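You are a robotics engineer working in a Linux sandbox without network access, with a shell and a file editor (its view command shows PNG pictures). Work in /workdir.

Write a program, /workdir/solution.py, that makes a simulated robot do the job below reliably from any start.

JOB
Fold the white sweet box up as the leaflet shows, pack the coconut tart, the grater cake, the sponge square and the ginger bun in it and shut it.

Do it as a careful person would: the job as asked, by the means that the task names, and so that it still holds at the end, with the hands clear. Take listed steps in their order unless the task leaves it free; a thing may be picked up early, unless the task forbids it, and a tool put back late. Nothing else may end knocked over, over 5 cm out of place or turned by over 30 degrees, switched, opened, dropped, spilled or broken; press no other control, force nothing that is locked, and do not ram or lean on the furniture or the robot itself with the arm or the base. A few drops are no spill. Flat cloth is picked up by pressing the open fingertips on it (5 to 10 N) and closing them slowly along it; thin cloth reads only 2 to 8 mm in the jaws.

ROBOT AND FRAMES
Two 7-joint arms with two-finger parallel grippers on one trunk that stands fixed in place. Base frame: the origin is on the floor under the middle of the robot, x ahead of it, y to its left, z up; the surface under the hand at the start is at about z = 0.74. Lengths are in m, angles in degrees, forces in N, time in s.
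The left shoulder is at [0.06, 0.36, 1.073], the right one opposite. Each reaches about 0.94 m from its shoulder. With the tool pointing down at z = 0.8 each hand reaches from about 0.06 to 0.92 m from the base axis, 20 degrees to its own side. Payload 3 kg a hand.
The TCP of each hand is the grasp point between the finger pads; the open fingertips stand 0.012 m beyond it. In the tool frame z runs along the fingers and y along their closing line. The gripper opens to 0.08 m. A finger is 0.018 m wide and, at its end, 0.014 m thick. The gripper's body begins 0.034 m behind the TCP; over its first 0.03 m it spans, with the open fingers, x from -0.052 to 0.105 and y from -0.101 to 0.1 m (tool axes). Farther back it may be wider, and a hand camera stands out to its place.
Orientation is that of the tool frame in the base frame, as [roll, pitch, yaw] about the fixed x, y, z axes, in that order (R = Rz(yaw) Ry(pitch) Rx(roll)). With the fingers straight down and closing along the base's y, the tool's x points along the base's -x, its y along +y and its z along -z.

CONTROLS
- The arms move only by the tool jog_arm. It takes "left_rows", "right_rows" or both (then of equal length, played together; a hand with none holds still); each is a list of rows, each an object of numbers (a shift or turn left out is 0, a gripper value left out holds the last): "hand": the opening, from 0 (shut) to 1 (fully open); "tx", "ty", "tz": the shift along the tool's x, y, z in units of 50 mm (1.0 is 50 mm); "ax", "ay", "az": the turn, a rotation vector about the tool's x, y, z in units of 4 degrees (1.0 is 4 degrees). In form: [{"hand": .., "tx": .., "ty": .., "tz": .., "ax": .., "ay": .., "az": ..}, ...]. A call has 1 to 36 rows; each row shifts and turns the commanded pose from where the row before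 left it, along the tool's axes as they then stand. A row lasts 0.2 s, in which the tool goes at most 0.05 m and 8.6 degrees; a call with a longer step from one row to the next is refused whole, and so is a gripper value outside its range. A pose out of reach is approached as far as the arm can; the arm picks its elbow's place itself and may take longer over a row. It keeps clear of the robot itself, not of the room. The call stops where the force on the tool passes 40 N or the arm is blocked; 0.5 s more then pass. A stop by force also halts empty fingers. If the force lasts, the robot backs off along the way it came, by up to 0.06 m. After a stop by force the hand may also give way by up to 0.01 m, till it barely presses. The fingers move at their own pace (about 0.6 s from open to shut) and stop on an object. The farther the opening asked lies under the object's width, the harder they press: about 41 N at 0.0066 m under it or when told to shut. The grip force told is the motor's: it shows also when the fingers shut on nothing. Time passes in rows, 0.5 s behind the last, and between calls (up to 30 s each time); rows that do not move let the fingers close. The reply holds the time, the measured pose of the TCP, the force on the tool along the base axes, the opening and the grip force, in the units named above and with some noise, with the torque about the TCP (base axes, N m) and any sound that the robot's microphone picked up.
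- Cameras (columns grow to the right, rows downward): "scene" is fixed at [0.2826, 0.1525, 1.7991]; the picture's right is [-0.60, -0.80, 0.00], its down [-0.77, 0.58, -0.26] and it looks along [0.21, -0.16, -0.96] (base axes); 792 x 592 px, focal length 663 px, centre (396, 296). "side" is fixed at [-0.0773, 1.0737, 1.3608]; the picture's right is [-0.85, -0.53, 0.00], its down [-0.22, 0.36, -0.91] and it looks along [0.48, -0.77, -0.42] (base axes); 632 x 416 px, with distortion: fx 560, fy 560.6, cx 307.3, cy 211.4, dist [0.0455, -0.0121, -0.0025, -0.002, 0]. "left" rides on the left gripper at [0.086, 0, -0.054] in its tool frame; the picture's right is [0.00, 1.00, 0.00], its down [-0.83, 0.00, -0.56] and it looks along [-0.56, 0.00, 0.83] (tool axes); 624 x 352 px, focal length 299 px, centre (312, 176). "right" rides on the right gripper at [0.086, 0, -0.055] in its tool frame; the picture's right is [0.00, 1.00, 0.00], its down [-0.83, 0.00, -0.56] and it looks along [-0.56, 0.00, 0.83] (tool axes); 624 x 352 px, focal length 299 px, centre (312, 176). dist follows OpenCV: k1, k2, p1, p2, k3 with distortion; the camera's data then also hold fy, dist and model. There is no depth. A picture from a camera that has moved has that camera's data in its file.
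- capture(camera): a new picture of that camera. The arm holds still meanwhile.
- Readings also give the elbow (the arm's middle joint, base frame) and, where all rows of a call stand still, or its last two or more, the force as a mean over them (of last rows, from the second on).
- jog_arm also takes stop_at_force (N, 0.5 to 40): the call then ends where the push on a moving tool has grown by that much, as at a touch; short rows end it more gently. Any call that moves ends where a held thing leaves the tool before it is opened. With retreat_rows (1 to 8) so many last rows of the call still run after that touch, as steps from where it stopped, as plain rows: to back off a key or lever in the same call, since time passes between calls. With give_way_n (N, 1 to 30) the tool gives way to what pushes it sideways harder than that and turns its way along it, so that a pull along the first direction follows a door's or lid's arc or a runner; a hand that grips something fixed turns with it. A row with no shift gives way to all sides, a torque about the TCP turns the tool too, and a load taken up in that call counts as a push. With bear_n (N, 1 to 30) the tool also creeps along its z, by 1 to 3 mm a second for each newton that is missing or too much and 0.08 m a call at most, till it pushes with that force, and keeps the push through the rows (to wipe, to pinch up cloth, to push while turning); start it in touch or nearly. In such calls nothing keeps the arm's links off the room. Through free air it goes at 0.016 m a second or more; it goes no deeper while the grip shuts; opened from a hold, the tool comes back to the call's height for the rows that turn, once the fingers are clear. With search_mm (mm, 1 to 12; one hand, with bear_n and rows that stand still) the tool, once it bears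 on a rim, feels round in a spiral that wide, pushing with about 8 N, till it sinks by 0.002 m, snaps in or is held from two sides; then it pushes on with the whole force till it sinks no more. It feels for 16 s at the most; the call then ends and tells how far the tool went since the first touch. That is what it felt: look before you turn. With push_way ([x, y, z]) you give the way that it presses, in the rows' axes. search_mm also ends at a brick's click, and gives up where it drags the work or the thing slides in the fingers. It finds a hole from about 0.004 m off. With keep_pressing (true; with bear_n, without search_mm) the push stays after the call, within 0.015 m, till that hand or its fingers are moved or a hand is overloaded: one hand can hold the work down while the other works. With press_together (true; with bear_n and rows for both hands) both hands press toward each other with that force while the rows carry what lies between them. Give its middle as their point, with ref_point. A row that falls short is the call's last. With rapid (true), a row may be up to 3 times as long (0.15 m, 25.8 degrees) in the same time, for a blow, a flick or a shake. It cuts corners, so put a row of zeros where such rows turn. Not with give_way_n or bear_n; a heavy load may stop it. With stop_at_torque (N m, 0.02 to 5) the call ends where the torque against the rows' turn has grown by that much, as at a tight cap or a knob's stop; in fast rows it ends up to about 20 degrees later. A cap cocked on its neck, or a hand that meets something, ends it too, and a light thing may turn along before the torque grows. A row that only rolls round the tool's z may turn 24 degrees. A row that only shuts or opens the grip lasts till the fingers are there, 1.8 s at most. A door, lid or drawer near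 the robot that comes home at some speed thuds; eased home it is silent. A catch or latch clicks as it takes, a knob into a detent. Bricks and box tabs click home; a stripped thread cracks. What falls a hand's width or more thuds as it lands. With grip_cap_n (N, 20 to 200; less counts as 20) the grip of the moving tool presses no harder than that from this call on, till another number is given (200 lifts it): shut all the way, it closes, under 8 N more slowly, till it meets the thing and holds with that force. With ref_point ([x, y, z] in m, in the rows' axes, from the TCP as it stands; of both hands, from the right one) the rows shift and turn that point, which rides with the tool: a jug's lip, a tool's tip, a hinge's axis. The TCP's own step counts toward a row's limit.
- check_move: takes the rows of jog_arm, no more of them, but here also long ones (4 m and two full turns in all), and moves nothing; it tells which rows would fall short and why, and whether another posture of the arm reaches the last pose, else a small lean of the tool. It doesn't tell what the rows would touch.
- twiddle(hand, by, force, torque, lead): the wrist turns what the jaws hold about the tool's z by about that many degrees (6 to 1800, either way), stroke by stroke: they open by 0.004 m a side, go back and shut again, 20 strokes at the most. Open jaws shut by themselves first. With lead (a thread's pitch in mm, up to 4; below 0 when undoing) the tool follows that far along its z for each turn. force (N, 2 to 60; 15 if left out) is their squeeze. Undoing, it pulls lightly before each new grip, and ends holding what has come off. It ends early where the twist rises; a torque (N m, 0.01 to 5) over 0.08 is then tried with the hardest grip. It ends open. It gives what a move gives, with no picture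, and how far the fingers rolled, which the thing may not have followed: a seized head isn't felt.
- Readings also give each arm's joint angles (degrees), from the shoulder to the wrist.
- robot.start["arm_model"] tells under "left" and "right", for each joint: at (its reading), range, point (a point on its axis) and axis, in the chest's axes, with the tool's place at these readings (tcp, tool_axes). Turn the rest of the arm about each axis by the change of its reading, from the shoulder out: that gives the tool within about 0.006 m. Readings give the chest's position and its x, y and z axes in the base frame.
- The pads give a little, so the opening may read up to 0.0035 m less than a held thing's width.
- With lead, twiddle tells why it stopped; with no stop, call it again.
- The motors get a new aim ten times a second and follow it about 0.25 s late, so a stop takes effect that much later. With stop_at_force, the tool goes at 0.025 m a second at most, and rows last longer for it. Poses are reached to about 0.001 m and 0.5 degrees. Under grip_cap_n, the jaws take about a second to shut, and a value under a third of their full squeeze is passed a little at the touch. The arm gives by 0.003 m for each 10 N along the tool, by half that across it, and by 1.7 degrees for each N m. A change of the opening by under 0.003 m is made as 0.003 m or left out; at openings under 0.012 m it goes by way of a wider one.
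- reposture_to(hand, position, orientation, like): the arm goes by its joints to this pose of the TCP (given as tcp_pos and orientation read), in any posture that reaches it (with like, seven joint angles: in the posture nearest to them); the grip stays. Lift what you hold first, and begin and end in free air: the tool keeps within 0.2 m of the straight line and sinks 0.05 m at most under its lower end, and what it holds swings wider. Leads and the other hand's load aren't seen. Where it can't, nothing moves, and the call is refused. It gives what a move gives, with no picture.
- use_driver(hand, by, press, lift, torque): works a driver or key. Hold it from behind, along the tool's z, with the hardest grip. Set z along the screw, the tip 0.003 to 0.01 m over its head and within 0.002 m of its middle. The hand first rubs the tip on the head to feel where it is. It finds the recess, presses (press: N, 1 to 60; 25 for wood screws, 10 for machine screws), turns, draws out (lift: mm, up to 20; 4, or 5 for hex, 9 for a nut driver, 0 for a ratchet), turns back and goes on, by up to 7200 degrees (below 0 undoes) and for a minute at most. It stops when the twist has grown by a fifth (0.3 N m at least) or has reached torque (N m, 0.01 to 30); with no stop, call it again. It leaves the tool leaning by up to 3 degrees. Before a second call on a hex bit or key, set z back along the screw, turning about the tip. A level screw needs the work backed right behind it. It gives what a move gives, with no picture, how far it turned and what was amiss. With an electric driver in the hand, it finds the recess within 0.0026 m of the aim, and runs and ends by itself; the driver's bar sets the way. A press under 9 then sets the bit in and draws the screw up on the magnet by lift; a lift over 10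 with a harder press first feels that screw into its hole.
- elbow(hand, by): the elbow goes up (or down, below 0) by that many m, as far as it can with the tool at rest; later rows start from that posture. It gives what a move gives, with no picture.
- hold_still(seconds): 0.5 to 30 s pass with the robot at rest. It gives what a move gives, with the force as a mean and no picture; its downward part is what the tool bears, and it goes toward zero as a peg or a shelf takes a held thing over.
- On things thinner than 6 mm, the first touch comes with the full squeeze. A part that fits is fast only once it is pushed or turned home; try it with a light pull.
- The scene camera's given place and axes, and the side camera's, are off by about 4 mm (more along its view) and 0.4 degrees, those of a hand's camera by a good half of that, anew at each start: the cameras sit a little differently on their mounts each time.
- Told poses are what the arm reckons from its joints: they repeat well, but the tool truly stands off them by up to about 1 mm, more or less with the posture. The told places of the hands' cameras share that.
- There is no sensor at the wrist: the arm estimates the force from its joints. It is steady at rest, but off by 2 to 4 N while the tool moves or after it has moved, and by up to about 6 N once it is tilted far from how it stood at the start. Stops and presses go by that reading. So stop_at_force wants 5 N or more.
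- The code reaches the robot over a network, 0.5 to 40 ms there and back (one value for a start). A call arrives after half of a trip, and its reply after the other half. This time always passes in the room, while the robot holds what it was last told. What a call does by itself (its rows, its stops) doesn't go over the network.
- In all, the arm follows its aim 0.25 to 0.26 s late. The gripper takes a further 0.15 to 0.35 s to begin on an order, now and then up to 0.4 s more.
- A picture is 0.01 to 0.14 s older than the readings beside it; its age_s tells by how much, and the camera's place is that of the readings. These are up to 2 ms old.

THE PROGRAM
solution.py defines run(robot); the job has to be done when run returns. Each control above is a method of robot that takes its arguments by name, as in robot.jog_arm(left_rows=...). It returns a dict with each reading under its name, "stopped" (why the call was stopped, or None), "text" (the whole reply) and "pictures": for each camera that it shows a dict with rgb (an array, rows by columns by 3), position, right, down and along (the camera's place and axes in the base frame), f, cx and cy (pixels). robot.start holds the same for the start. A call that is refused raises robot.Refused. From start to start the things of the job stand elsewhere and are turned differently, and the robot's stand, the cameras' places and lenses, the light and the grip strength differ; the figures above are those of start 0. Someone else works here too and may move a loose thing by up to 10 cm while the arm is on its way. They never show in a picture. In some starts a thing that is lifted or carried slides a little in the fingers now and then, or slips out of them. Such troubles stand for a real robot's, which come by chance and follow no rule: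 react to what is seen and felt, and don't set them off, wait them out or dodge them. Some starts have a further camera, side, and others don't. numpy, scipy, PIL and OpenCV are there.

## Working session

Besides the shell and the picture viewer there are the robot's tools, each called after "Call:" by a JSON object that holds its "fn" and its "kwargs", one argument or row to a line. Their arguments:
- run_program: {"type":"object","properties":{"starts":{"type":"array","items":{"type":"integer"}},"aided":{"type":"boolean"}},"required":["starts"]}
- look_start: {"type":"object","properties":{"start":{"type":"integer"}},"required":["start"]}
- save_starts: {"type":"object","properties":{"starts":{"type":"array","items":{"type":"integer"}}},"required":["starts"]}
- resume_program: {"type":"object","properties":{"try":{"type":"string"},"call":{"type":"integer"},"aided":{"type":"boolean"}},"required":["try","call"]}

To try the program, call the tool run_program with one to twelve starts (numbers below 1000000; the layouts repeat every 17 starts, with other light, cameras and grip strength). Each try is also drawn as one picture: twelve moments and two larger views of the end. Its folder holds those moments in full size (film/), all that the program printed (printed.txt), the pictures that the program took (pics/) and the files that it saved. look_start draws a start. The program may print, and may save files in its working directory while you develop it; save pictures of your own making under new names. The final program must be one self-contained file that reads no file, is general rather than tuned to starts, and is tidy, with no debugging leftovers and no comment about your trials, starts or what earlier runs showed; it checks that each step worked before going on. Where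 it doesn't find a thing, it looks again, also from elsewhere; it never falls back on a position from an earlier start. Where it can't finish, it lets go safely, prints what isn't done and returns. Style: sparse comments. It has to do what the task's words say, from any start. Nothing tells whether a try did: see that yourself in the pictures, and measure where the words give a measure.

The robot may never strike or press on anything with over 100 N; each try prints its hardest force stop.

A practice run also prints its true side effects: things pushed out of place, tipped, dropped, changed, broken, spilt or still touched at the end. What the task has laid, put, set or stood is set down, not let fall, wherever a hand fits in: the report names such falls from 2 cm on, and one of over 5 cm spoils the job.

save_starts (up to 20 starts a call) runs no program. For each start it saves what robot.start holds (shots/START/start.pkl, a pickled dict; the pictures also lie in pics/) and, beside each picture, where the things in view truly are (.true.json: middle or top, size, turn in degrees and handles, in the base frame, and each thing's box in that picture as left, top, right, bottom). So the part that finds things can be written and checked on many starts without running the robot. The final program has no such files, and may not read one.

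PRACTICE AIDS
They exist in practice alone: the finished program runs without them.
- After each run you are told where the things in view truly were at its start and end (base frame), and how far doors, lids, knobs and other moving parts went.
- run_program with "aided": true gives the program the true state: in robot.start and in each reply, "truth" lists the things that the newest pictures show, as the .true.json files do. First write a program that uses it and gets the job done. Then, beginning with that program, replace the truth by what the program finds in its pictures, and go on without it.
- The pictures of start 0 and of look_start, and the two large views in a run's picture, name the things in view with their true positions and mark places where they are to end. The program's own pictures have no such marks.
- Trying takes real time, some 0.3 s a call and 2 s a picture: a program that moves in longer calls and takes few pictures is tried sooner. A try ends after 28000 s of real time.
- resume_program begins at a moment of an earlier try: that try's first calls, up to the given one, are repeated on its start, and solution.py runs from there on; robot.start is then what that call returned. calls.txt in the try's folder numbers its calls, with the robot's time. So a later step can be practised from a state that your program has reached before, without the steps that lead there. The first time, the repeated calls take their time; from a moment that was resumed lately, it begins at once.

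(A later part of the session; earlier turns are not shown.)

```bash
cd /workdir; cat src/d_steps.py
```

```text
# ---------------------------------------------------------------- poses on the box
# A "ways" function gives the variants of one hand's job: for each key, the poses that it has to pass.

def gaze(point, yaw, distance, lean=0.0):
    """The pose from which the hand's camera looks at a point, facing yaw."""
    return at(point, LENS + distance * V(-0.56, 0, 0.83), tool(yaw, lean))


def foot(u, v, z, R, width=0):
    """The pose with the lowest corner of the fingertips at height z and their middle over (u, v)."""
    drop = 9 * abs(R[2, 0]) + (width / 2 + 14) * abs(R[2, 1])
    return at((u, v, z + drop), (0, 0, 12), R)


def raised(pose, z=80):
    return V(*pose[0][:2], z), pose[1]


def from_above(*poses, height=70):
    return [moved(poses[0], dz=height), *poses]


def hold_ways(places, yaws, leans, width=70, z=3):
    """Ways to press the card down with the fingertips."""
    return {(u, v, yaw, lean, roll): from_above(foot(u, v, z, tool(yaw, lean, roll), width))
            for u, v in places for yaw in yaws for lean, roll in leans}


class Crease:
    """A crease on the table at (u, v), whose panel lies toward yaw when flat; roll turns the hand round."""

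    def __init__(self, u, v, yaw, length, roll=0):
        self.point, self.axes, self.length, self.roll = V(u, v, 1.5), Rz(yaw), length, roll

    def pose(self, out, up, lean, across=0.0, depth=12.0):
        """The jaws close across the crease; (out, up) is where the point (across, depth) of the tool goes."""
        lean = Ry(lean)
        p = V(out, 0, up) - lean @ V(across, 0, -depth)
        return self.point + self.axes @ p, self.axes @ lean @ tool(-90, 0, self.roll)

    def pad(self, a, squeeze):
        """The outer pad of the open jaws pressing on the panel's edge."""
        return self.pose(self.length * cosd(a) + 1.5 * sind(a) - squeeze, self.length * sind(a) - 3.5, 3, 37)

    def bite(self, a, lean, depth):
        """The panel's edge between the jaws, which need not lie along it."""
        slant = abs(90 - lean - a)
        r = self.length - (depth + 3 * sind(slant)) / cosd(slant) / 2
        return self.pose(r * cosd(a), r * sind(a), lean, 0, 12 - depth / 2)

    def pinch(self, a, depth=11):
        return moved(self.bite(a, 90 - a, depth), dz=2)

    def lay(self, a, lean, push, width, r):
        """The outer fingertip on the back of a panel that is bent far over."""
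        return self.pose(r * cosd(a) + 1.5 * sind(a), r * sind(a) - 1.5 * cosd(a) - push, lean, width / 2)


ROLLS = (0, 180)


def side(s, roll, v=0):
    return Crease(81.5 * s, v, 90 - 90 * s, 48.5, roll)


def front_end(roll):
    return Crease(0, -135.5, -90, 52.5, roll)


def front_wall(roll, v, z, across=0.0, lean=0.0):
    return Crease(0, 0, -90, 0, roll).pose(-v, z - 1.5, lean, across)


def flap(roll):
    return Crease(0, 298, 90, 40, roll)


def wing(s, roll):
    return Crease(77 * s, 235, 90 - 90 * s, 41, roll)


def stroke_ways():
    return {r: from_above(c.pad(0, -6), c.pad(0, 7), c.pad(50, 2)) for r in ROLLS for c in [side(1, r, 25)]}


def flip_ways(s):
    return {(r, top): from_above(c.bite(22, 22, 11), c.pinch(70), c.pinch(top))
            for top in (122, 110) for r in ROLLS for c in [side(s, r)]}


def tilted(crease, a):
    """The far side is held upright and lifted, so that the base turns up about the near side's crease."""
    return moved(crease.pinch(90), 163 * (cosd(a) - 1), 0, 163 * sind(a))


def tilt_ways():
    return {r: from_above(c.pinch(70), c.pinch(90), tilted(c, 46)) for r in ROLLS for c in [side(1, r, 22)]}


def overfold_pose(s, yaw, a):
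    """The shut fingers push a side far over."""
    u = 81.5 + (14 if yaw % 180 else 9) + 39 * cosd(a) + 1.5 * sind(a)
    return V(s * u, 10, 13.5 + 39 * sind(a) - 1.5 * cosd(a)), tool(yaw)


def overfold_ways(s, start=75):
    return {yaw: from_above(moved(way[0], 32 * s, 0, -6), *way)
            for yaw in (90, -90, 0, 180) for way in [[overfold_pose(s, yaw, a) for a in (start, 110, 166)]]}


EAR_TOP = {1: 158, -1: 108}


def ear_pose(s, e, roll, a, upright=86, lift=0):
    """The jaws, from above, on the ear at side s and end e."""
    name = f'{SIDES[s]} {ENDS[e]} ear'
    grasp = astride(s * (109 + e + lift), e * (129.5 + 4 * e), 90 - 90 * s, roll)
    return riding(name, {SIDES[s] + ' side': upright, name: a}, grasp)


def ear_ways(s, e, a=-5, upright=86):
    return {r: [ear_pose(s, e, r, a, upright, 60)] + [ear_pose(s, e, r, b, upright) for b in (a, 75, EAR_TOP[e])]
            for r in (90, -90)}


def end_pose(roll, front, top):
    """The jaws on the end of the front wall's strip."""
    return moved(riding('inner', {'front': front, 'top': top}, astride(0, -177, -90, roll + 90)), dz=1)


def front_ways():
    return {r: from_above(c.pad(0, -5), c.pad(0, 7), c.bite(25, 22, 11), end_pose(r, 0, 68), end_pose(r, 78, 32))
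            for r in ROLLS for c in [front_end(r)]}


# front wall's angle, bend of the strip beyond it, and how far along that strip the finger is
ROLL_OVER = [(38, 32, 45), (50, 60, 45), (62, 80, 45), (74, 95, 44), (82, 108, 30), (86, 130, 30), (88, 155, 29)]


def roll_pose(roll, front, bend, along):
    """The inner finger pushes the strip over the top, then hooks it down."""
    top = min(bend - 14, 90)
    _, v, z = spot_on('inner', {'front': front, 'top': top, 'inner': bend - top}, 0, -135.5 - along, 0)
    return front_wall(roll, v - 14 * (front + bend < 180), z, -26)


def roll_ways(front=38, bend=32):
    return {r: from_above(moved(roll_pose(r, front, bend, 45), dv=-16), roll_pose(r, *ROLL_OVER[3]),
                          front_wall(r, -83.5, 5), height=45) for r in ROLLS}


def gather_ways():
    """Ways for the outer finger to stand the wall up again when its strip has sprung back."""
    return {r: from_above(front_wall(r, -130, 33, 38, 10), front_wall(r, -90, 40, 38, 12), front_wall(r, -83.5, 5), height=45)
            for r in ROLLS}


def tipped(pose, a, lift=0.0):
    """The pose when the tray is tipped about its front edge."""
    return moved(about(pose, (0, -88, 0), Rx(a)), dz=lift)


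def tray_ways(tip=30):
    """Ways to hold the tray by its front wall."""
    return {(r, lean): from_above(g, tipped(g, tip, tip), g) for lean in (0, 20) for r in ROLLS
            for g in [about(front_wall(r, -83.5, 27.5), (0, -83.5, 40), Ry(-lean))]}


UPRIGHT = V(86, 4, -14)


def flap_pose(roll, back, lid, bend, tip=0, out=0):
    """The jaws on the flap."""
    return tipped(riding('flap', {'back': back, 'lid': lid, 'flap': bend}, astride(0, 323 + out, 90, roll + 90)), tip, tip)


def flap_ways(back=0, lid=0, bend=0):
    tip = max(0, 30 - back - lid)
    return {r: [flap_pose(r, back, lid, bend, tip, 50), flap_pose(r, back, lid, bend, tip), flap_pose(r, *UPRIGHT),
                c.pinch(70, 15), c.pinch(122, 15), c.pose(-30, 5, 0)] for r in ROLLS for c in [flap(r)]}


def wing_ways(s):
    return {r: [c.pose(35, 130, 0), c.pinch(70, 15), c.pinch(122, 15)] for r in ROLLS for c in [wing(s, r)]}


def behind(total, tip=0):
    """The shut fingers on the outside of the lid, which stands at the angle `total` to the base."""
    R = tool(90, np.interp(total + tip, (35, 55, 90, 130, 180), (55, 45, 30, 22, 8)))
    lid = np.interp(total, (0, 40, 90, 140, 180), (0, 8, 20, 50, 90))
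    r = np.interp(total, (0, 90, 140, 180), (130, 148, 140, 135))
    p, P = tipped(riding('lid', {'back': total - lid, 'lid': lid}, (V(0, 135.5 + r, 0), np.eye(3))), tip, tip)
    return at(p - 9 * abs(P[:, 2] @ R[:, 0]) * P[:, 2], (0, 0, 12), R)


def raise_ways(start, tip, top):
    return {0: [moved(behind(start, tip), dv=75, dz=30), behind(start, tip), behind(start + 25, tip), behind(70), behind(top)]}


def rim_ways():
    return {0: from_above(at((0, -88, 51), (0, 0, 12), tool(-90, 35, 180)))}


def cheek(s, back, lid, u, lean):
    """A corner of the shut fingertips on a wing, at the distance u from the middle."""
    R = tool(90 - 102 * s, lean, 180)
    corner = np.sign(R.T @ V(-s, -0.01, 0)) * V(9, 14, 0) + V(0, 0, 12)
    return at(spot_on('lid', {'back': back, 'lid': lid}, s * u, 263.5, 23.5), corner, R)


LID_PATH = [(62, 28), (75, 36), (82, 46), (86, 58), (88, 72), (89, 77)]


def cheek_ways(s, back=43, lid=17):
    return {lean: from_above(cheek(s, back, lid, 115, lean), cheek(s, back, lid, 77, lean), cheek(s, 80, 40, 77, lean),
                             cheek(s, 88, 72, 77, lean), height=40) for lean in (22, 15)}


def lid_press(lid, yaw):
    return at(spot_on('lid', {'back': 90, 'lid': lid}, 0, 270.5, 0), (0, 0, 12), tool(yaw))


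def press_ways(lid=67):
    return {yaw: from_above(lid_press(lid, yaw), lid_press(90, yaw), height=55) for yaw in (0, 180, 90, -90)}


def place_ways():
    return {yaw: [(V(u, 36, z), tool(yaw + 90 * (u < 0))) for u in (34, -34) for z in (110, 23)] for yaw in [45]}


# stage: (the hand that holds, its ways, the ways of each job of the other hand)
PAIRS = {'stroke': ('right', hold_ways([(-45, -45)], (225, 250, 200), [(25, 180), (35, 180)]), stroke_ways()),
         'tilt': ('right', hold_ways([(-104, -45)], (225, 200), [(25, 180)], 0), tilt_ways()),
         'back': ('right', hold_ways([(0, -174)], [-90], [(10, 0), (5, 180)]),
                  *[ways for s in SIDES for ways in (overfold_ways(s), ear_ways(s, 1))]),
         'front': ('left', hold_ways([(0, 126)], [90], [(18, 180), (25, 0)]),
                   ear_ways(1, -1), ear_ways(-1, -1), front_ways(), roll_ways()),
         'lid': ('right', tray_ways(), flap_ways(), wing_ways(1), wing_ways(-1), raise_ways(-22, 30, 100)),
         'bend': ('right', rim_ways(), raise_ways(20, 0, 135)),
         'shut': ('right', cheek_ways(-1), cheek_ways(1))}
SINGLES = {'far flip': (flip_ways(1), HANDS), 'near flip': (flip_ways(-1), HANDS), 'pack': (place_ways(), ['right'])}


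# ---------------------------------------------------------------- handling the card

class Hands(Eyes):
    """Moves that several steps share."""

    def peek(self, hands, point, yaws, distance=330, leans=(0, 20, -12)):
        """Bring a hand's camera to bear on a point of the work frame."""
        ways = {(yaw, lean): [gaze(point, yaw, distance, lean)] for yaw in yaws for lean in leans}
        return self.start(self.choose(ways, hands))

    def arrive(self, plan, loose=()):
        """Go to the plan's first pose and look again from there."""
        hand = self.start(plan, busy=self.holder is not None)
        if self.look(hand, self.holder or 'scene', loose=loose) > 20:
            raise Trouble('the box has been moved')
        return hand

    def begin(self, ways, loose=()):
        """Choose a way for a job of the free hand, or of either, and go there; gives the hand and the way's key."""
        plan = self.choose(ways, [OTHER[self.holder]], True) if self.holder else self.choose(ways)
        return self.arrive(plan, loose), plan.key

    def pair(self, stage):
        return self.choose_pair(*PAIRS[stage], together=stage == 'shut')

    def hold_down(self, stage, width=70, depth=8):
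        plan = self.pair(stage)[0]
        hand = self.arrive(plan)
        self.grip(hand, width)
        self.go(hand, moved(plan.poses[-1], dz=6))
        self.holder = hand
        self.go(hand, moved(plan.poses[-1], dz=-depth), step=3)
        self.st('hold', hand)  #D
        if self.lag(hand)[2] < depth / 3:
            raise Trouble('the fingers do not bear on the card')

    def seize(self, hand, pose, thickness=2, opening=32, back=35):
        """Come in along the fingers and shut them on the card."""
        self.go(hand, (pose[0] - back * pose[1][:, 2], pose[1]), width=opening)
        self.wait(0.5)
        self.go(hand, pose, step=15)
        self.grip(hand, 0)
        self.st('seize', hand)  #D
        self.feel(hand, thickness)

    def feel(self, hand, thickness=2, slant=2.5):
        if not thickness - 1.2 < self.width(hand) < thickness + slant:
            raise Trouble('the card is not in the jaws')

    def let_go(self, hand, height=70):
        """Free the hand from the card and lift it."""
        if 1 < self.width(hand) < 20:
            self.grip(hand, self.width(hand) + 20)
        elif self.pose(hand)[0][2] > 280:
            return
        p, R = self.pose(hand)
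        p = p - 22 * R[:, 2]
        self.go(hand, (p, R), step=6)
        self.go(hand, (p + V(0, 0, height - 20), R))
        self.holder = None if hand == self.holder else self.holder

    def withdraw(self):
        """Let go of everything and put both arms aside."""
        for hand in sorted(HANDS, key=lambda hand: hand == self.holder):
            self.let_go(hand)
        self.holder = None
        self.park_both()

    def check(self, name, low, high, *cameras, loose=()):
        """Look at a crease that has been worked; it has to rest between two angles."""
        self.look(*cameras, loose=(name, *loose))
        if not low < self.angles[name] < high:
            raise Trouble(f'the {name} rests at {self.angles[name]:.0f} degrees')

    def drag(self, hand, crease, top, push):
        """Press a pad on a flat panel's edge till the arm gives by `push`, and take it up; gives the pad's offset."""
        squeeze = push + 1.3
        self.go(hand, crease.pad(0, -3), step=3)
        for a in (0, *span(0, min(top, 24), 4), *span(min(top, 24), top, 8)):
            self.go(hand, crease.pad(a, squeeze), step=2.5)
            'drag' in PEEK and self.st('drag %d %.1f' % (a, squeeze), *HANDS)  #D
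            squeeze += np.clip(np.interp(a, (16, 28), (push, 2.2)) - self.lag(hand) @ crease.axes[:, 0], -1.5, 1)
        return squeeze

    def stroke(self, hand, crease, top, push=3.2):
        """Raise a flat panel by its edge; True if that stayed on the pad.

        Eased down from a first small lift, the edge stays just off the table, so that the pad gets under its corner."""
        self.grip(hand, 74)
        self.go(hand, moved(crease.pad(0, -5), dz=6))
        self.go(hand, crease.pad(0, -4), step=3)
        self.st('table', hand)  #D
        crease.point[2] += np.clip(self.lag(hand)[2] - 2, -1.5, 2)
        squeeze = self.drag(hand, crease, 8, push)
        self.go(hand, crease.pad(4, squeeze), step=2)
        self.go(hand, crease.pad(4, -3), step=2)
        self.st('prelude', hand)  #D
        squeeze = self.drag(hand, crease, top, push)
        self.wait(1.5)
        self.st('stroke', hand)  #D
        held = self.last[hand + '_grip_force'] > 1.2
        self.go(hand, crease.pad(top, min(squeeze, 1)), crease.pad(top * 0.7, -1), crease.pad(top * 0.4, -7), step=6)
        self.shift(hand, dz=50)
        return held

    def flip(self, hand, crease, a):
        """Shut the jaws on a slightly raised panel and lift, so that it turns up between them."""
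        lean = min(22, a) if a < 45 else max(90 - a, -20)
        depth = min(11, (crease.length * sind(a) - 1.5 - 14 * sind(lean)) / cosd(lean))
        self.grip(hand, 34)
        self.go(hand, moved(crease.bite(a, lean, depth), dz=8))
        self.go(hand, crease.bite(a, lean, depth), step=3)
        self.grip(hand, 0)
< truncated lines 359-769 >
..., step=8, turn=4)
            raise
        self.let_go(hand)

    def tip(self, a, b):
        self.go(self.holder, *[tipped(self.grasp, t, t if max(a, b) > 15 else 1) for t in span(a - 0.1, b, 5)], turn=4)

    def fold_flap(self):
        """Stand the back wall up by the flap; lay it down again to bend the flap over."""
        self.worked = ['back', 'lid', 'flap']
        back, lid, bend = (self.angles[name] for name in self.worked)
        tip = max(0, 30 - back - lid)
        hand, roll = self.begin(flap_ways(back, lid, bend))
        crease = flap(roll)
        self.tip(0, tip)
        back -= tip / 10
        self.seize(hand, flap_pose(roll, back, lid, bend, tip), opening=76, back=50)
        steps, start = span(0, 1, 0.05), V(back, lid, bend)
        self.move({self.holder: [tipped(self.grasp, tip * (1 - t), tip * (1 - t)) for t in steps],
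                   hand: [flap_pose(roll, *(start + (UPRIGHT - start) * t), tip * (1 - t)) for t in steps]}, step=20)
        self.wait(1)
        self.st('back up', *HANDS)  #D
        self.feel(hand)
        self.go(hand, *[flap_pose(roll, *(UPRIGHT * (1 - t) + V(0, 0, 70 * t))) for t in steps[:-1]], step=20)
        self.go(hand, crease.pinch(70, 15), step=6)
        self.swing(hand, crease, 70, 122, 15)
        self.st('122', *HANDS)  #D
        self.feel(hand)
        self.shift(hand, dz=-4, step=3)
        self.go(hand, crease.lay(124, -32, 3, 8, 25), width=8, step=3)
        self.go(hand, crease.lay(132, -31, 4, 8, 28), crease.lay(142, -26, 5, 8, 29), step=3)
        self.go(hand, crease.lay(150, -12, 5, 16, 29), *[crease.lay(a, 0, 4, 16, 29) for a in span(150, 170, 6)],
                width=16, step=4)
        self.wait(4)
        self.st('flat', hand)  #D
        self.go(hand, *[crease.lay(a, 0, 0, 16, 29) for a in span(170, 135, 12)], step=6)
        self.shift(hand, dz=100, step=15)
        for name, a in (('flap', 100), ('back', 4), ('lid', 0)):
            self.expect(name, a, 4)
        self.check('flap', 88, 125, hand, 'scene')

    def fold_wing(self, s):
        """With the tray tipped the wing is off the table; the jaws close on it as the tray comes down."""
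        name = SIDES[s] + ' wing'
        self.worked = [name]
        hand, roll = self.begin(wing_ways(s))
        crease = wing(s, roll)
        pinch = crease.pinch(70, 15)
        self.grip(hand, 50)
        self.tip(0, 12)
        self.go(hand, moved(pinch, 16 * s, 0, 70), moved(pinch, 16 * s), step=15)
        self.go(hand, moved(pinch, 8 * s), step=4)
        self.go(hand, moved(pinch, 4 * s), width=28, step=3)
        self.st('half', hand)  #D
        self.move({self.holder: [self.grasp], hand: [pinch]}, step=6, turn=4, widths={hand: 0})
        self.wait(0.5)
        self.st('down', *HANDS)  #D
        self.feel(hand)
        self.expect(name, self.bend(hand, crease, 70, 122, 15))
        self.check(name, 58, 100, hand, 'scene')

    def raise_lid(self, top):
        """Push the lid up from behind, let its creases take a set and ease it back."""
        self.worked = ['back', 'lid']
        total = self.angles['back'] + self.angles['lid']
        tip = 30 if total < 22 else 0
        start = total - 22 if tip else total - 12
        ways = raise_ways(start, tip, top)
        hand, _ = self.begin(ways)
        self.grip(hand, 0)
        if tip:
            self.tip(0, tip)
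        self.go(hand, behind(start, tip), step=20)
        self.go(hand, *[behind(a, tip) for a in span(start, total + 8, 5)], step=15)
        if tip:
            self.move({self.holder: [tipped(self.grasp, t, t) for t in span(tip, 0, 4)],
                       hand: [behind(total + 45 - t * 37 / tip, t) for t in span(tip, 0, 4)]}, step=15)
        self.go(hand, *[behind(a) for a in span(total + 8 + 37 * bool(tip), top, 6)], step=15)
        self.wait(4)
        self.st('raised', *HANDS)  #D
        rest = 0.75 * top - 38
        self.go(hand, *[behind(a) for a in span(top, rest - 10, 6)], step=15)
        self.shift(hand, dv=75, dz=30)
        self.expect('back', 0.75 * rest, 6)
        self.expect('lid', 0.25 * rest, 6)
        self.check('back', 15, 90, 'scene', hand, self.holder, loose=['lid'])

    def bend_lid(self):
        self.make_room(SHUT_SPOT, 'bend', 'pack', 'shut')
        plan = self.pair('bend')[0]
        hand = self.arrive(plan)
        self.grip(hand, 40)
        self.go(hand, moved(plan.poses[1], dz=6))
        self.holder = hand
        self.go(hand, moved(plan.poses[1], dz=-4), step=3)
        self.st('rim', hand)  #D
        self.raise_lid(135)
        self.let_go(hand)
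        self.make_room(SHUT_SPOT, 'shut', 'pack')
        self.make_room(SHUT_SPOT, 'pack', 'shut')

    def grasps(self, name):
        """The yaws at which the open fingers come down round a sweet clear of the other sweets and of the walls."""
        point, turn = self.sweets[name]
        others, gaps = [self.things[other] for other in self.sweets if other != name], {}
        for yaw in turn + np.arange(0, 360, 45 if SWEETS[name][1] is BROWN else 90):
            tips = point + grid((-9, 9), (-48, -34, 34, 48), [12]) @ Rz(yaw).T
            beyond = (np.abs((tips - self.origin) @ self.axes)[:, :2] - (81.5, 84)).max(1)
            gaps[yaw - self.spot[2]] = min(block_gap(tips, others).min(), np.abs(beyond).min() - 3)
        return [yaw for yaw, gap in gaps.items() if gap > min(max(gaps.values()) - 1, 6)]

    def pack_way(self, name, grasp, lean, place):
        """The poses that take a sweet to its place in the box; a square one is gripped by the sides next to `grasp`."""
        point, turn = self.sweets[name]
        u, v, z = self.local((point, np.eye(3)))[0]
        if SWEETS[name][1] is not BROWN:
            grasp += (turn - self.spot[2] - grasp + 45) % 90 - 45
        here, there = foot(u, v, z + 5 - lean / 10, tool(grasp, lean)), (V(*SWEETS[name][3], 20), tool(place))
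        return [raised(here, 110), here, raised(here), raised(there), there]

    def pack_ways(self, name):
        """Ways to pack a sweet; the camera keeps off the lid."""
        inside, (u, v) = self.in_box(self.sweets[name][0]), SWEETS[name][3]
        places = [yaw for yaw in ((45, 225) if u * v > 0 else (135, -45)) if v < 0 or sind(yaw) > 0]
        grasps = [yaw for yaw in self.grasps(name) if not inside or sind(yaw) > -0.1]
        return {(grasp, lean, place): self.pack_way(name, grasp, lean, place)
                for lean in ((0,) if inside else (0, 20)) for grasp in grasps for place in places}

    def locate(self, name):
        """Find a sweet, from ever more places; the board and the other sweets may have been moved too."""
        self.things.pop(name, None)
        self.park_both()
        views = self.views(*CAMERAS)
        self.find_board(views)
        for other in set(self.sweets) - self.packed:
            self.find_sweet(views, other)
        for hand, y in (('right', -200), ('left', 200), ('right', 100)):
            if self.find_sweet(views, name):
                return
            self.overlook(hand, 600, y, 450)
            views = self.views(hand)
        if not self.find_sweet(views, name):
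            raise Trouble(f'the {name} was not found')

    def stays(self, hand, name, limit):
        """Look whether a sweet is still where it was."""
        was = self.sweets.pop(name)[0]
        return self.find_sweet(self.views(hand), name, was) and np.linalg.norm(self.sweets[name][0] - was) < limit

    def in_place(self, name):
        point = self.local((self.sweets[name][0], np.eye(3)))[0]
        return np.linalg.norm(point[:2] - SWEETS[name][3]) < 12

    def pack(self, name):
        """Look at a sweet from above and again from close by, then take it; two like looks from above also do."""
        before = np.inf
        for _ in range(7):
            if name not in self.sweets:
                self.locate(name)
            if self.in_place(name):
                return self.packed.add(name)
            plan = self.choose(self.pack_ways(name), near=('board', *SWEETS))
            hand = self.start(plan)
            self.grip(hand, 68)
            if self.stays(hand, name, 12):
                log(self.n, 'sweet', self.sweet_error(name))  #D
                point, (above, *way) = self.sweets[name][0], self.pack_way(name, *plan.key)
                self.go(hand, above, moved(way[0], dz=24), step=18)
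                if self.stays(hand, name, 6) or np.linalg.norm(point - before) < 4:
                    self.transfer(hand, name, *way)
                else:
                    self.go(hand, above)
                before = point
        raise Trouble(f'the {name} does not stay put')

    def transfer(self, hand, name, grasp, lifted, over, place):
        """Take a sweet to its place and look whether it is there; if that is cut short, put it back."""
        self.go(hand, grasp, step=12)
        self.sweets.pop(name, None)
        home, self.laden = self.world(grasp), hand
        try:
            self.take(hand, name)
            self.go(hand, lifted, step=15)
            self.keep(hand, name)
            self.go(hand, over, step=30)
            self.look(hand, 'scene')
            self.keep(hand, name)
            self.go(hand, over, moved(place, dz=8), step=18)
            self.go(hand, moved(place, dz=0.5), step=3)
            self.st('placed', hand)  #D
        except Trouble:
            if self.squeeze(hand) > 0.3:
                home = self.local(home)
                self.go(hand, raised(self.pose(hand)), raised(home), home, step=15)
            raise
        finally:
            self.laden = None
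            self.grip(hand, self.width(hand) + 14)
            self.go(hand, raised(self.pose(hand), 110), step=20)
        self.find_sweet(self.views(hand), name, self.world(place)[0])
        name in self.sweets and log(self.n, 'sweet', self.sweet_error(name))  #D

    def squeeze(self, hand):
        """The grip's force, as a mean of some readings."""
        return np.mean([self.call('hold_still', seconds=0.5)[hand + '_grip_force'] for _ in range(3)])

    def take(self, hand, name):
        """Close the jaws bit by bit till they hold the sweet too lightly to dent it."""
        for width in SWEETS[name][2]:
            self.grip(hand, width)
            self.wait(0.7)
            force = self.squeeze(hand)
            log(self.n, 'take', width, self.width(hand), force)  #D
            if force > 0.5 and width < 50:
                break
        self.keep(hand, name)

    def keep(self, hand, name):
        force = self.squeeze(hand)
        log(self.n, 'keep', self.width(hand), force)  #D
        if force < 0.3:
            raise Trouble(f'the {name} is not between the jaws')

    def fold_lid_in(self):
        """Both hands press the wings in and take the lid down till the wings are inside the walls."""
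        self.worked = ['back', 'lid', *WINGS]
        self.make_room(SHUT_SPOT, 'shut')
        self.park_both()
        self.peek(HANDS, (0, 130, 70), (20, -20, 50), 380)
        self.look(*CAMERAS, loose=['back', 'lid'])
        back, lid = self.angles['back'], self.angles['lid']
        plans = self.choose_pair('right', cheek_ways(-1, back, lid), cheek_ways(1, back, lid), together=True)
        self.start(plans[0])
        self.start(plans[1], True)
        if self.look(*CAMERAS) > 20:
            raise Trouble('the box has been moved')

        def both(stages, **pace):
            self.move({plan.hand: [cheek(s, *stage, plan.key) for stage in stages] for s, plan in zip((-1, 1), plans)}, **pace)

        back, lid = self.angles['back'], self.angles['lid']
        both([(back, lid, 115)], widths=dict.fromkeys(HANDS, 0), step=15)
        both([(back, lid, 96)], step=10)
        both([(back, lid, 77.5)], step=3)
        self.st('squeezed', *HANDS)  #D
        for stage in LID_PATH:
            if sum(stage) > back + lid + 8:
                both([(*stage, 77.5)], step=8)
                self.st('path', *HANDS)  #D
        self.wait(6)
        self.st('set', *HANDS)  #D
        both([(*LID_PATH[-1], 100)], step=5)
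        self.move({hand: [moved(self.pose(hand), dz=70)] for hand in HANDS})
        for name, a in (('back', 90), ('lid', 67), ('far wing', 90), ('near wing', 90)):
            self.expect(name, a)
        self.check('lid', 52, 95, *CAMERAS, loose=['back', *WINGS])
        if min(self.angles[name] for name in WINGS) < 76:
            raise Trouble('a wing is outside its wall')

    def shut_lid(self):
        lid = min(self.angles['lid'], 85)
        hand, yaw = self.begin(press_ways(lid))
        self.grip(hand, 0)
        self.go(hand, moved(lid_press(lid, yaw), dz=12), step=20)
        self.go(hand, *[lid_press(a, yaw) for a in span(lid - 4, 91.5, 4)], step=3)
        self.wait(4)
        self.st('pressed', hand)  #D
        self.shift(hand, dz=80)
        self.expect('lid', 90)
        self.expect('flap', 92)
        self.check('lid', 84, 180, self.peek(HANDS, (0, -30, 40), (20, 40, 0, -20, 160), 240, (-25, -15)), 'scene')

    def steps(self):
        return {'finding the blank': [self.survey],
                **{f'folding the {name} side': [self.fold_side, s] for s, name in SIDES.items()},
                'folding the back ears': [self.fold_back_corners],
                'rolling the front wall over': [self.fold_front],
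                'folding the back wall, the flap and the wings': [self.fold_lid_parts],
                'bending the lid': [self.bend_lid],
                **{f'packing the {name}': [self.pack, name] for name in SWEETS},
                'tucking the wings in': [self.fold_lid_in],
                'shutting the lid': [self.shut_lid]}

    def recover(self):
        """Let go, and find out how things stand now."""
        self.withdraw()
        if self.done:
            views = self.views('scene')
            for hand, yaws in zip(HANDS, ((-40, -70), (50, 20))):
                with suppress(Trouble):
                    views += self.views(self.peek([hand], (0, 40, 20), yaws, 400))
            self.look(views=views, loose=self.worked)

    def attempt(self, label, step, *args):
        """Try a step till it is done, or till it has failed some times at the same point."""
        failures = []
        while failures.count(len(self.done)) < TRIES:
            try:
                if failures:
                    self.recover()
                self.once(step, *args)
                return True
            except Trouble as trouble:
                print(f'While {label}: {trouble}')
                log(self.n, 'TROUBLE', trouble)  #D
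                self.st('halt', *HANDS)  #D
                failures.append(len(self.done))
        return False

    def work(self):
        steps = self.steps()
        for label, step in list(steps.items()):
            if not self.attempt(label, *step):
                break
            del steps[label]
        with suppress(Trouble):
            self.withdraw()
        print('Not done: ' + '; '.join(steps) if steps else 'Done.')
```

```bash
cd /workdir; sed -n 355,775p src/d_steps.py
```

```text
        self.grip(hand, 34)
        self.go(hand, moved(crease.bite(a, lean, depth), dz=8))
        self.go(hand, crease.bite(a, lean, depth), step=3)
        self.grip(hand, 0)
        self.st('shut', hand)  #D
        self.go(hand, *[moved(crease.bite(b, lean, depth), dz=1) for b in span(a - 1, 90 - lean, 10)], step=6)
        self.wait(0.5)
        self.st('flip', hand)  #D
        self.feel(hand, slant=8)
        return 90 - lean, depth

    def swing(self, hand, crease, a, b, depth=11):
        self.go(hand, *[crease.pinch(c, depth) for c in span(a - 0.1, b, 5)], step=8, turn=5)

    def bend(self, hand, crease, a, top, depth=11):
        """Bend a held panel over, let the crease take a set and ease the panel back; gives its likely angle."""
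        self.swing(hand, crease, a, top, depth)
        self.wait(4)
        self.st('bent', hand)  #D
        self.feel(hand, slant=8)
        self.swing(hand, crease, top, 0.6 * top, depth)
        self.let_go(hand)
        return 0.59 * top - 3

    # ------------------------------------------------------------ finding room on the table

    def clearance(self, spot, overhang=15):
        """How far the box would be there from other things, and from hanging too far over the table's edge."""
        P = np.vstack([(C + np.roll(C, 1, 0) * t) / (1 + t) for C in corners(self.angles).values() for t in (0, 0.5, 2)])
        P = V(*spot[:2], self.table) + P @ Rz(spot[2]).T
        others = self.blocks(but=('tray', 'lid', *self.packed))
        x, low, high = self.top
        return min(block_gap(P, others).min(), overhang + min(P[:, 0].min() - x, P[:, 1].min() - low, high - P[:, 1].max()))

    def room(self, spot, stages):
        """The least room that the arms would have for some stages with the box there; failing ones go to the front."""
        here, self.spot = self.spot, V(*spot)
        try:
            least = np.inf
            for stage in list(stages):
                least = min(least, (self.pair(stage)[0] if stage in PAIRS else self.choose(*SINGLES[stage])).room)
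            return least
        except Trouble:
            stages.insert(0, stages.pop(stages.index(stage)))
            return 0
        finally:
            self.spot = here

    def slide_path(self, spot):
        """Spots on a way to another that keeps off other things, or None."""
        least = min(self.clearance(self.spot), 12) - 3
        for via in ((self.spot + spot) / 2, V(*spot[:2], self.spot[2]), V(*self.spot[:2], spot[2]),
                    V(self.spot[0], spot[1], self.spot[2]), V(spot[0], *self.spot[1:])):
            way = [a + (b - a) * t for a, b in ((self.spot, via), (via, spot)) for t in (0.25, 0.5, 0.75, 1)]
            if min(map(self.clearance, way)) > least:
                return way
        return None

    def along(self, pose, spot):
        """Where a pose ends up when it goes with the box to another spot."""
        return self.local((V(*spot[:2], self.table) + Rz(spot[2]) @ pose[0], Rz(spot[2]) @ pose[1]))

    def make_room(self, best, *stages):
        """Move the box, if need be, to where the arms can do the first of the stages, and if possible all."""
        def fine(spot, stages, margin):
            return self.clearance(spot) > margin - 8 and self.room(spot, stages) > margin

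        if fine(self.spot, [stages[0]], 10):
            return
        spots = V(*best) + grid(np.arange(-160, 101, 32), np.arange(-105, 211, 35), np.arange(-36, 37, 12))
        spots = spots[np.argsort([np.linalg.norm((s - best) * (1, 1, 3)) + 0.2 * np.linalg.norm((s - self.spot) * (1, 1, 3))
                                  for s in spots])]
        spots = [spot for spot in spots if self.clearance(spot) > 12][:90]
        for wanted, margin, count in ((list(stages), 15, 20), ([stages[0]], 15, 45), ([stages[0]], 3, 90)):
            if margin < 10 and fine(self.spot, wanted, margin):
                return
            for spot in spots[:count]:
                if fine(spot, wanted, margin) and self.carry(spot):
                    return
        if self.room(self.spot, [stages[0]]) <= 0:
            raise Trouble('there is no room to go on')

    def carry(self, spot):
        """Slide the box to a spot by a side, or by its front wall once that is made; False if there is no way."""
        way, walled = self.slide_path(spot), self.angles['front'] > 80
        if walled:
            handles = {key: (poses[1], tipped(poses[1], 3, 3)) for key, poses in tray_ways().items()}
        else:
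            handles = {(s, r): (g, moved(g, dz=1.5)) for s in SIDES for a in [self.angles[SIDES[s] + ' side']] if a > 50
                       for r in ROLLS for g in [side(s, r, 40).pinch(a, 14)]}
        try:
            plan = way and self.choose({key: from_above(g) + [self.along(up, s) for s in way[1::2]]
                                        for key, (g, up) in handles.items()})
        except Trouble:
            return False
        if not plan:
            return False
        log(self.n, 'carry', self.spot, spot)  #D
        hand, (g, up) = self.arrive(plan), handles[plan.key]
        self.seize(hand, g, 9 if walled else 2)
        self.go(hand, up, *[self.along(up, s) for s in way], self.along(g, spot), step=14, turn=3)
        self.spot = V(*spot)
        self.note_box()
        self.let_go(hand)
        self.look(hand, 'scene')
        return True

    def nudge(self):
        """Push the flat blank by an edge to where its far side can be folded."""
        stages, least = ['far flip', 'stroke'], min(self.clearance(self.spot, 200), 12) - 3
        for reach in (30, 55, 80, 110, 150):
            for yaw, edge in ((0, (130, 65)), (-90, (0, -191)), (180, (-130, 65)), (90, (0, 338))):
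                d = Rz(yaw)[:, 0]
                spot = self.spot - reach * self.axes @ d
                if self.clearance(spot, 130) < least or self.room(spot, stages) < 15:
                    continue
                push = {(lean, r): [foot(*(edge + d[:2] * (9 + k)), z, tool(yaw, lean, r), 76)
                                    for k, z in ((10, 70), (10, 5), (10, 0), (-reach, 0))]
                        for lean in (0, -12) for r in ROLLS}
                try:
                    plan = self.choose(push)
                except Trouble:
                    continue
                log(self.n, 'nudge', yaw, reach)  #D
                hand = self.arrive(plan)
                self.grip(hand, 76)
                self.go(hand, plan.poses[1])
                self.go(hand, plan.poses[2], step=3)
                self.go(hand, plan.poses[3], step=6)
                self.st('nudged', hand)  #D
                self.spot = self.spot - reach * self.axes @ d
                self.go(hand, moved(self.pose(hand), *(5 * d[:2]), 5), moved(self.pose(hand), dz=70))
                return self.look(hand, 'scene')
        raise Trouble('there is no room to lift the side')


# ---------------------------------------------------------------- the job

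# where both arms reach best: for the tray's walls, for the lid, and for shutting
TRAY_SPOT, LID_SPOT, SHUT_SPOT = (560, 200, 4), (575, 195, 2), (560, 120, 20)
TRIES = 4


class Job(Hands):
    def __init__(self, robot):
        super().__init__(robot)
        self.done, self.packed, self.worked = set(), set(), ()
        self.outlooks = cycle([(560, 250, -150), (640, 380, -60), (520, 130, -300)])

    def once(self, step, *args):
        if (step.__name__, *args) not in self.done:
            log(self.n, '==', step.__name__, *args, 't=%.0f' % self.last['t'])  #D
            step(*args)
            self.done.add((step.__name__, *args))
            self.worked, self.barred = (), {hand: [] for hand in HANDS}

    def overlook(self, hand, x, y, distance):
        """Bring a hand's camera high over a place on the table."""
        self.start(self.choose({0: [self.local(gaze((x, y, self.table), 0, distance, 18))]}, [hand]))

    def survey(self):
        """Find the table, what stands on it and the blank; each further look is from other places."""
        self.park_both()
        views = [self.view('scene')]
        for x, *ys in islice(self.outlooks, 2):
            for hand, y in zip(HANDS, ys):
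                self.overlook(hand, x, y, 500)
            views += [self.view(hand) for hand in HANDS]
            self.find_top(views)
            if self.find_leaflet(views) & self.find_board(views):
                break
        self.search_box(self.blind(views), (self.top[0] - 20, 800), (-100, 500), (-75, 75))
        self.note_box()
        close = views[:1]
        for hand, v in zip(HANDS, (140, -140)):
            for yaws in ((-80, -55, -30), (0, 25), (80, 55, 110)):
                with suppress(Trouble):
                    plan = self.choose({(yaw, lean): [gaze((80, v, 0), yaw, d, lean) for d in (330, 150)]
                                        for yaw in yaws for lean in (0, 20, -12)}, [hand])
                    close.append(self.view(self.start(plan)))
                    self.go(hand, plan.poses[1])
                    close.append(self.view(hand))
                    self.go(hand, plan.poses[0])
        if self.fit(self.blind(close)) < 0.7:
            raise Trouble('the blank was not found')
        self.learn(1)
        self.doubt = dict.fromkeys(CREASES, 0.7)
        self.note_box()
        for name in SWEETS:
            self.find_sweet(views, name)

    def lift_far_side(self):
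        if self.room(self.spot, ['far flip', 'stroke']) < 8:
            self.nudge()
        self.hold_down('stroke')
        hand, roll = self.begin(stroke_ways())
        for push in (4.4, 5.4, 3.2, 6, 4.8):
            held = self.stroke(hand, side(1, roll, 25), 53, push)
            self.expect('far side', 22 if held else 4)
            self.look(hand, self.holder, loose=['far side'])
            if self.angles['far side'] > 14:
                return self.let_go(self.holder)
        raise Trouble('the far side slips off the pad')

    def fold_side(self, s):
        name = SIDES[s] + ' side'
        self.worked = ['far side', name]
        if self.angles[name] < 12:
            self.lift_far_side() if s > 0 else self.lift_near_side()
        hand, (roll, top) = self.begin(flip_ways(s))
        a, depth = self.flip(hand, side(s, roll), self.angles[name])
        self.expect(name, self.bend(hand, side(s, roll), a, top, depth))
        self.check(name, 52, 100, hand, 'scene')

    def lift_near_side(self):
        self.make_room(TRAY_SPOT, 'tilt', 'near flip', 'back', 'front', 'lid')
        self.hold_down('tilt', 0)
        hand, roll = self.begin(tilt_ways())
        crease = side(1, roll, 22)
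        self.seize(hand, crease.pinch(70), opening=40)
        self.swing(hand, crease, 70, 90)
        self.go(hand, *[tilted(crease, t) for t in span(0, 48, 8)], step=10)
        self.wait(3)
        self.st('tilt', *HANDS)  #D
        self.feel(hand)
        self.go(hand, *[tilted(crease, t) for t in span(48, 24, 8)], step=15)
        holder = self.holder
        self.shift(holder, dz=30, step=6)
        self.shift(holder, -30, -60, 50)
        self.holder = None
        self.go(hand, tilted(crease, 12), tilted(crease, 2), step=15)
        self.go(hand, tilted(crease, 0), step=3)
        self.swing(hand, crease, 90, 70)
        self.let_go(hand)
        self.expect('near side', 20)
        self.check('near side', 12, 45, *CAMERAS)
        self.make_room(TRAY_SPOT, 'near flip', 'back', 'front', 'lid')

    def fold_back_corners(self):
        self.make_room(TRAY_SPOT, 'back', 'front', 'lid')
        self.hold_down('back', 78, 9)
        for s in SIDES:
            self.once(self.overfold_side, s)
        for s in SIDES:
            self.once(self.fold_ear, s, 1)
        self.let_go(self.holder)

    def overfold_side(self, s):
        """Push a side so far over that it rests upright."""
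        name = SIDES[s] + ' side'
        self.worked, start = [name], min(self.angles[name] + 18, 89)
        ways = overfold_ways(s, start)
        hand, yaw = self.begin(ways)
        self.grip(hand, 0)
        self.go(hand, ways[yaw][1], step=25)
        self.go(hand, *[overfold_pose(s, yaw, a) for a in span(start - 10, 146, 10)], step=10)
        for a in span(146, 167, 2.5):
            if self.lag(hand)[2] < 8.3 and self.height(hand) > 34.8:
                self.go(hand, overfold_pose(s, yaw, a))
        self.wait(4)
        self.st('over', hand)  #D
        height = self.height(hand)
        back = [overfold_pose(s, yaw, a) for a in span(160, 88, 10)]
        self.go(hand, *back, moved(back[-1], 8 * s), step=15)
        self.shift(hand, dz=60)
        self.expect(name, 86)
        for end in ENDS.values():
            self.expect(f'{SIDES[s]} {end} ear', -10, 6)
        self.check(name, 76, 100, hand, self.holder)
        if height > 36.5:
            raise Trouble(f'the {name} did not go far enough over')

    def fold_ear(self, s, e):
        name, top = f'{SIDES[s]} {ENDS[e]} ear', EAR_TOP[e]
        self.worked = [name]
        a, upright = self.angles[name], min(self.angles[SIDES[s] + ' side'], 86)
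        hand, roll = self.begin(ear_ways(s, e, a, upright))

        def turn(a, b):
            self.go(hand, *[ear_pose(s, e, roll, c, upright) for c in span(a, b, 8)], turn=8.3)

        self.seize(hand, ear_pose(s, e, roll, a, upright), opening=36)
        turn(a - 5, top)
        self.wait(3)
        self.st('ear', hand)  #D
        self.feel(hand)
        turn(top, 0.59 * top)
        self.let_go(hand, 60)
        self.expect(name, 0.59 * top - 3)
        self.check(name, 0.59 * top - 18, 0.59 * top + 15, hand, self.holder)

    def fold_front(self):
        self.make_room(TRAY_SPOT, 'front', 'lid')
        self.hold_down('front', depth=7)
        for s in SIDES:
            self.once(self.fold_ear, s, -1)
        self.once(self.raise_front)
        self.worked = ['front', 'top', 'inner', 'far front ear', 'near front ear']
        front, bend = self.angles['front'], self.angles['top'] + self.angles['inner']
        hand, roll = self.roll_front(front, bend) if front < 80 and bend < 98 else self.gather_front()
        try:
            self.lock_front(hand, roll)
        except Trouble:
            # the strip springs back and would wedge between half-open jaws
            self.angles.update(front=50, top=48, inner=60)
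            self.grip(hand, 36)
            self.go(hand, front_wall(roll, -55, 16), width=76, step=8)
            raise
        self.let_go(hand, 100)
        for name in (*self.worked, 'far side', 'near side'):
            self.expect(name, 89.5, 1)

    def raise_front(self):
        self.worked = ['front', 'top']
        hand, roll = self.begin(front_ways())
        crease = front_end(roll)
        for _ in range(6):
            if self.angles['top'] + self.angles['inner'] > 16:
                break
            held = self.stroke(hand, crease, 68)
            self.expect('top', 21 if held else 4)
            self.expect('inner', 1 if held else 0, 1)
            self.look(hand, self.holder, loose=['top'])
        else:
            raise Trouble('the front strip slips off the pad')
        self.flip(hand, crease, self.angles['top'] + self.angles['inner'])
        self.go(hand, *[end_pose(roll, 78 * t, 68 - 36 * t) for t in span(0, 1, 0.085)], step=8, turn=5)
        self.wait(3)
        self.st('front up', hand)  #D
        self.feel(hand)
        self.go(hand, *[end_pose(roll, front, 32) for front in span(78, 46, 8)], step=10)
        self.let_go(hand, 50)
        for name, a in (('front', 38), ('top', 26), ('inner', 6), ('far side', 84), ('near side', 84),
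                        ('far front ear', 63), ('near front ear', 63)):
            self.expect(name, a, 4)
        self.check('front', 25, 70, hand, self.holder, loose=['top'])

    def ease(self, hand, pose):
        """Push the strip to a pose; where it catches on the ears, let them slip back and push again."""
        for _ in range(4):
            self.go(hand, pose, step=6)
            self.st('roll', hand)  #D
            if self.lag(hand)[2] < 7.5:
                return
            self.shift(hand, 0, -8, 12, step=6)
            self.st('eased', hand)  #D
        raise Trouble('the strip catches on the ears')

    def roll_front(self, front, bend):
        ways = roll_ways(front, bend)
        hand, roll = self.begin(ways)
        self.grip(hand, 52)
        self.go(hand, ways[roll][1], step=20)
        for stage in ROLL_OVER:
            if sum(stage[:2]) > front + bend:
                self.ease(hand, roll_pose(roll, *stage))
        self.go(hand, front_wall(roll, -85, 31), width=36, step=6)
        return hand, roll

    def gather_front(self):
        ways = gather_ways()
        hand, roll = self.begin(ways)
        self.grip(hand, 76)
        self.go(hand, *ways[roll][1:3], step=8)
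        self.st('gather', hand)  #D
        for width, z, lean in ((62, 40, 12), (48, 38, 10), (36, 30, 0)):
            self.go(hand, front_wall(roll, -91, z, width / 2, lean), width=width, step=5)
            self.st('gather', hand)  #D
        return hand, roll

    def lock_front(self, hand, roll):
        """Pinch the wall together; held lightly, its tabs stand over their slots, and the palm presses them home."""
        self.go(hand, front_wall(roll, -74, 17), step=4)
        self.st('hooked', hand)  #D
        self.let_go(self.holder)
        for z in (16, 11, 10, 10):
            self.go(hand, front_wall(roll, -83.5, z), step=3)
            self.grip(hand, 0)
            self.wait(2)
            self.st('pinched', hand)  #D
            shut = self.width(hand) < 10.5
            self.grip(hand, self.width(hand) + 5)
            if shut:
                break
        for width in (8.3, 7.8, 7.2, 8.6, 6.5, 8, 5.5, 7.5, 9, 7):
            self.go(hand, front_wall(roll, -83.5, 12), step=3)
            self.grip(hand, width)
            self.wait(1)
            self.st('light', hand)  #D
            for z in (8, 5, 3, 1):
                if self.lag(hand)[2] < 7:
                    self.go(hand, front_wall(roll, -83.5, z), step=3)
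            self.st('palm', hand)  #D
            self.grip(hand, 14)
            if self.clicks >= 2:
                break
        else:
            raise Trouble('the tabs do not click')
        self.go(hand, front_wall(roll, -83.5, 0), step=3)
        self.st('top', hand)  #D

    def fold_lid_parts(self):
        self.make_room(LID_SPOT, 'lid', 'bend')
        plan = self.pair('lid')[0]
        hand, self.grasp = self.arrive(plan), plan.poses[1]
        self.seize(hand, self.grasp, 9, 34)
        self.holder = hand
        try:
            self.once(self.fold_flap)
            for s in SIDES:
                self.once(self.fold_wing, s)
            self.raise_lid(100)
        except Trouble:
            self.let_go(OTHER[hand])
            self.go(hand, self.grasp, step=8, turn=4)
            raise
        self.let_go(hand)

    def tip(self, a, b):
        self.go(self.holder, *[tipped(self.grasp, t, t if max(a, b) > 15 else 1) for t in span(a - 0.1, b, 5)], turn=4)
```

```bash
cd /workdir; cat inj3.txt; cat lg.sh; grep -n "TROUBLE\|inject\|INJ" runs/147_start56/log.txt | head -40; grep -n "TROUBLE\|inject\|INJ\|stop" runs/147_start57/log.txt | head -40
```

```text
_st=Bot.st; shots={'seize':2,'back up':1,'122':1,'half':1,'bent':2,'raised':1,'squeezed':1,'path':3}
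def st(s,tag,*h):
    _st(s,tag,*h)
    if tag in shots:
        shots[tag]-=1
        if shots[tag]==0: raise Trouble('injected at '+tag)
Bot.st=st
TRIES=5
#!/bin/sh
cd /workdir; d=$(ls -d runs/* | tail -1); echo $d; sed -E "${2:+s/($2)\??=[0-9-]+ //g}" $d/log.txt | cut -c1-${1:-220}; grep -A12 Traceback $d/printed.txt | tail -12; date +%T
24:69 TROUBLE injected at stroke
33:92 TROUBLE injected at shut
45:116 TROUBLE injected at bent
66:165 TROUBLE injected at tilt
86:222 TROUBLE injected at flip
108:273 TROUBLE injected at over
134:337 TROUBLE injected at ear
168:412 TROUBLE no posture reaches the work
179:428 TROUBLE no posture reaches the work
191:446 TROUBLE no posture reaches the work
202:464 TROUBLE no posture reaches the work
213:482 TROUBLE no posture reaches the work
23:64 TROUBLE injected at stroke
32:86 TROUBLE injected at shut
43:110 TROUBLE injected at bent
64:157 TROUBLE injected at tilt
84:212 TROUBLE injected at flip
105:265 TROUBLE injected at over
130:329 TROUBLE injected at ear
166:410 TROUBLE injected at seize
199:499 TROUBLE injected at front up
222:548 jog_arm TEXT [] STOP stopped in row 1 (right hand): the force on the tool passed its limit at 40 N (the readings are from after the stop); the commanded pose is now the measured one
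223:548 TROUBLE stopped in row 1 (right hand): the force on the tool passed its limit at 40 N (the readings are from after the stop); the commanded pose is now the measured one
266:645 TROUBLE injected at flat
307:750 TROUBLE injected at rim
320:779 TROUBLE injected at raised
349:848 jog_arm TEXT [] STOP stopped in row 1 (left hand): the held thing left the tool; the commanded pose is now the measured one
368:903 TROUBLE injected at placed
434:1049 TROUBLE injected at set
454:1095 TROUBLE injected at pressed
```

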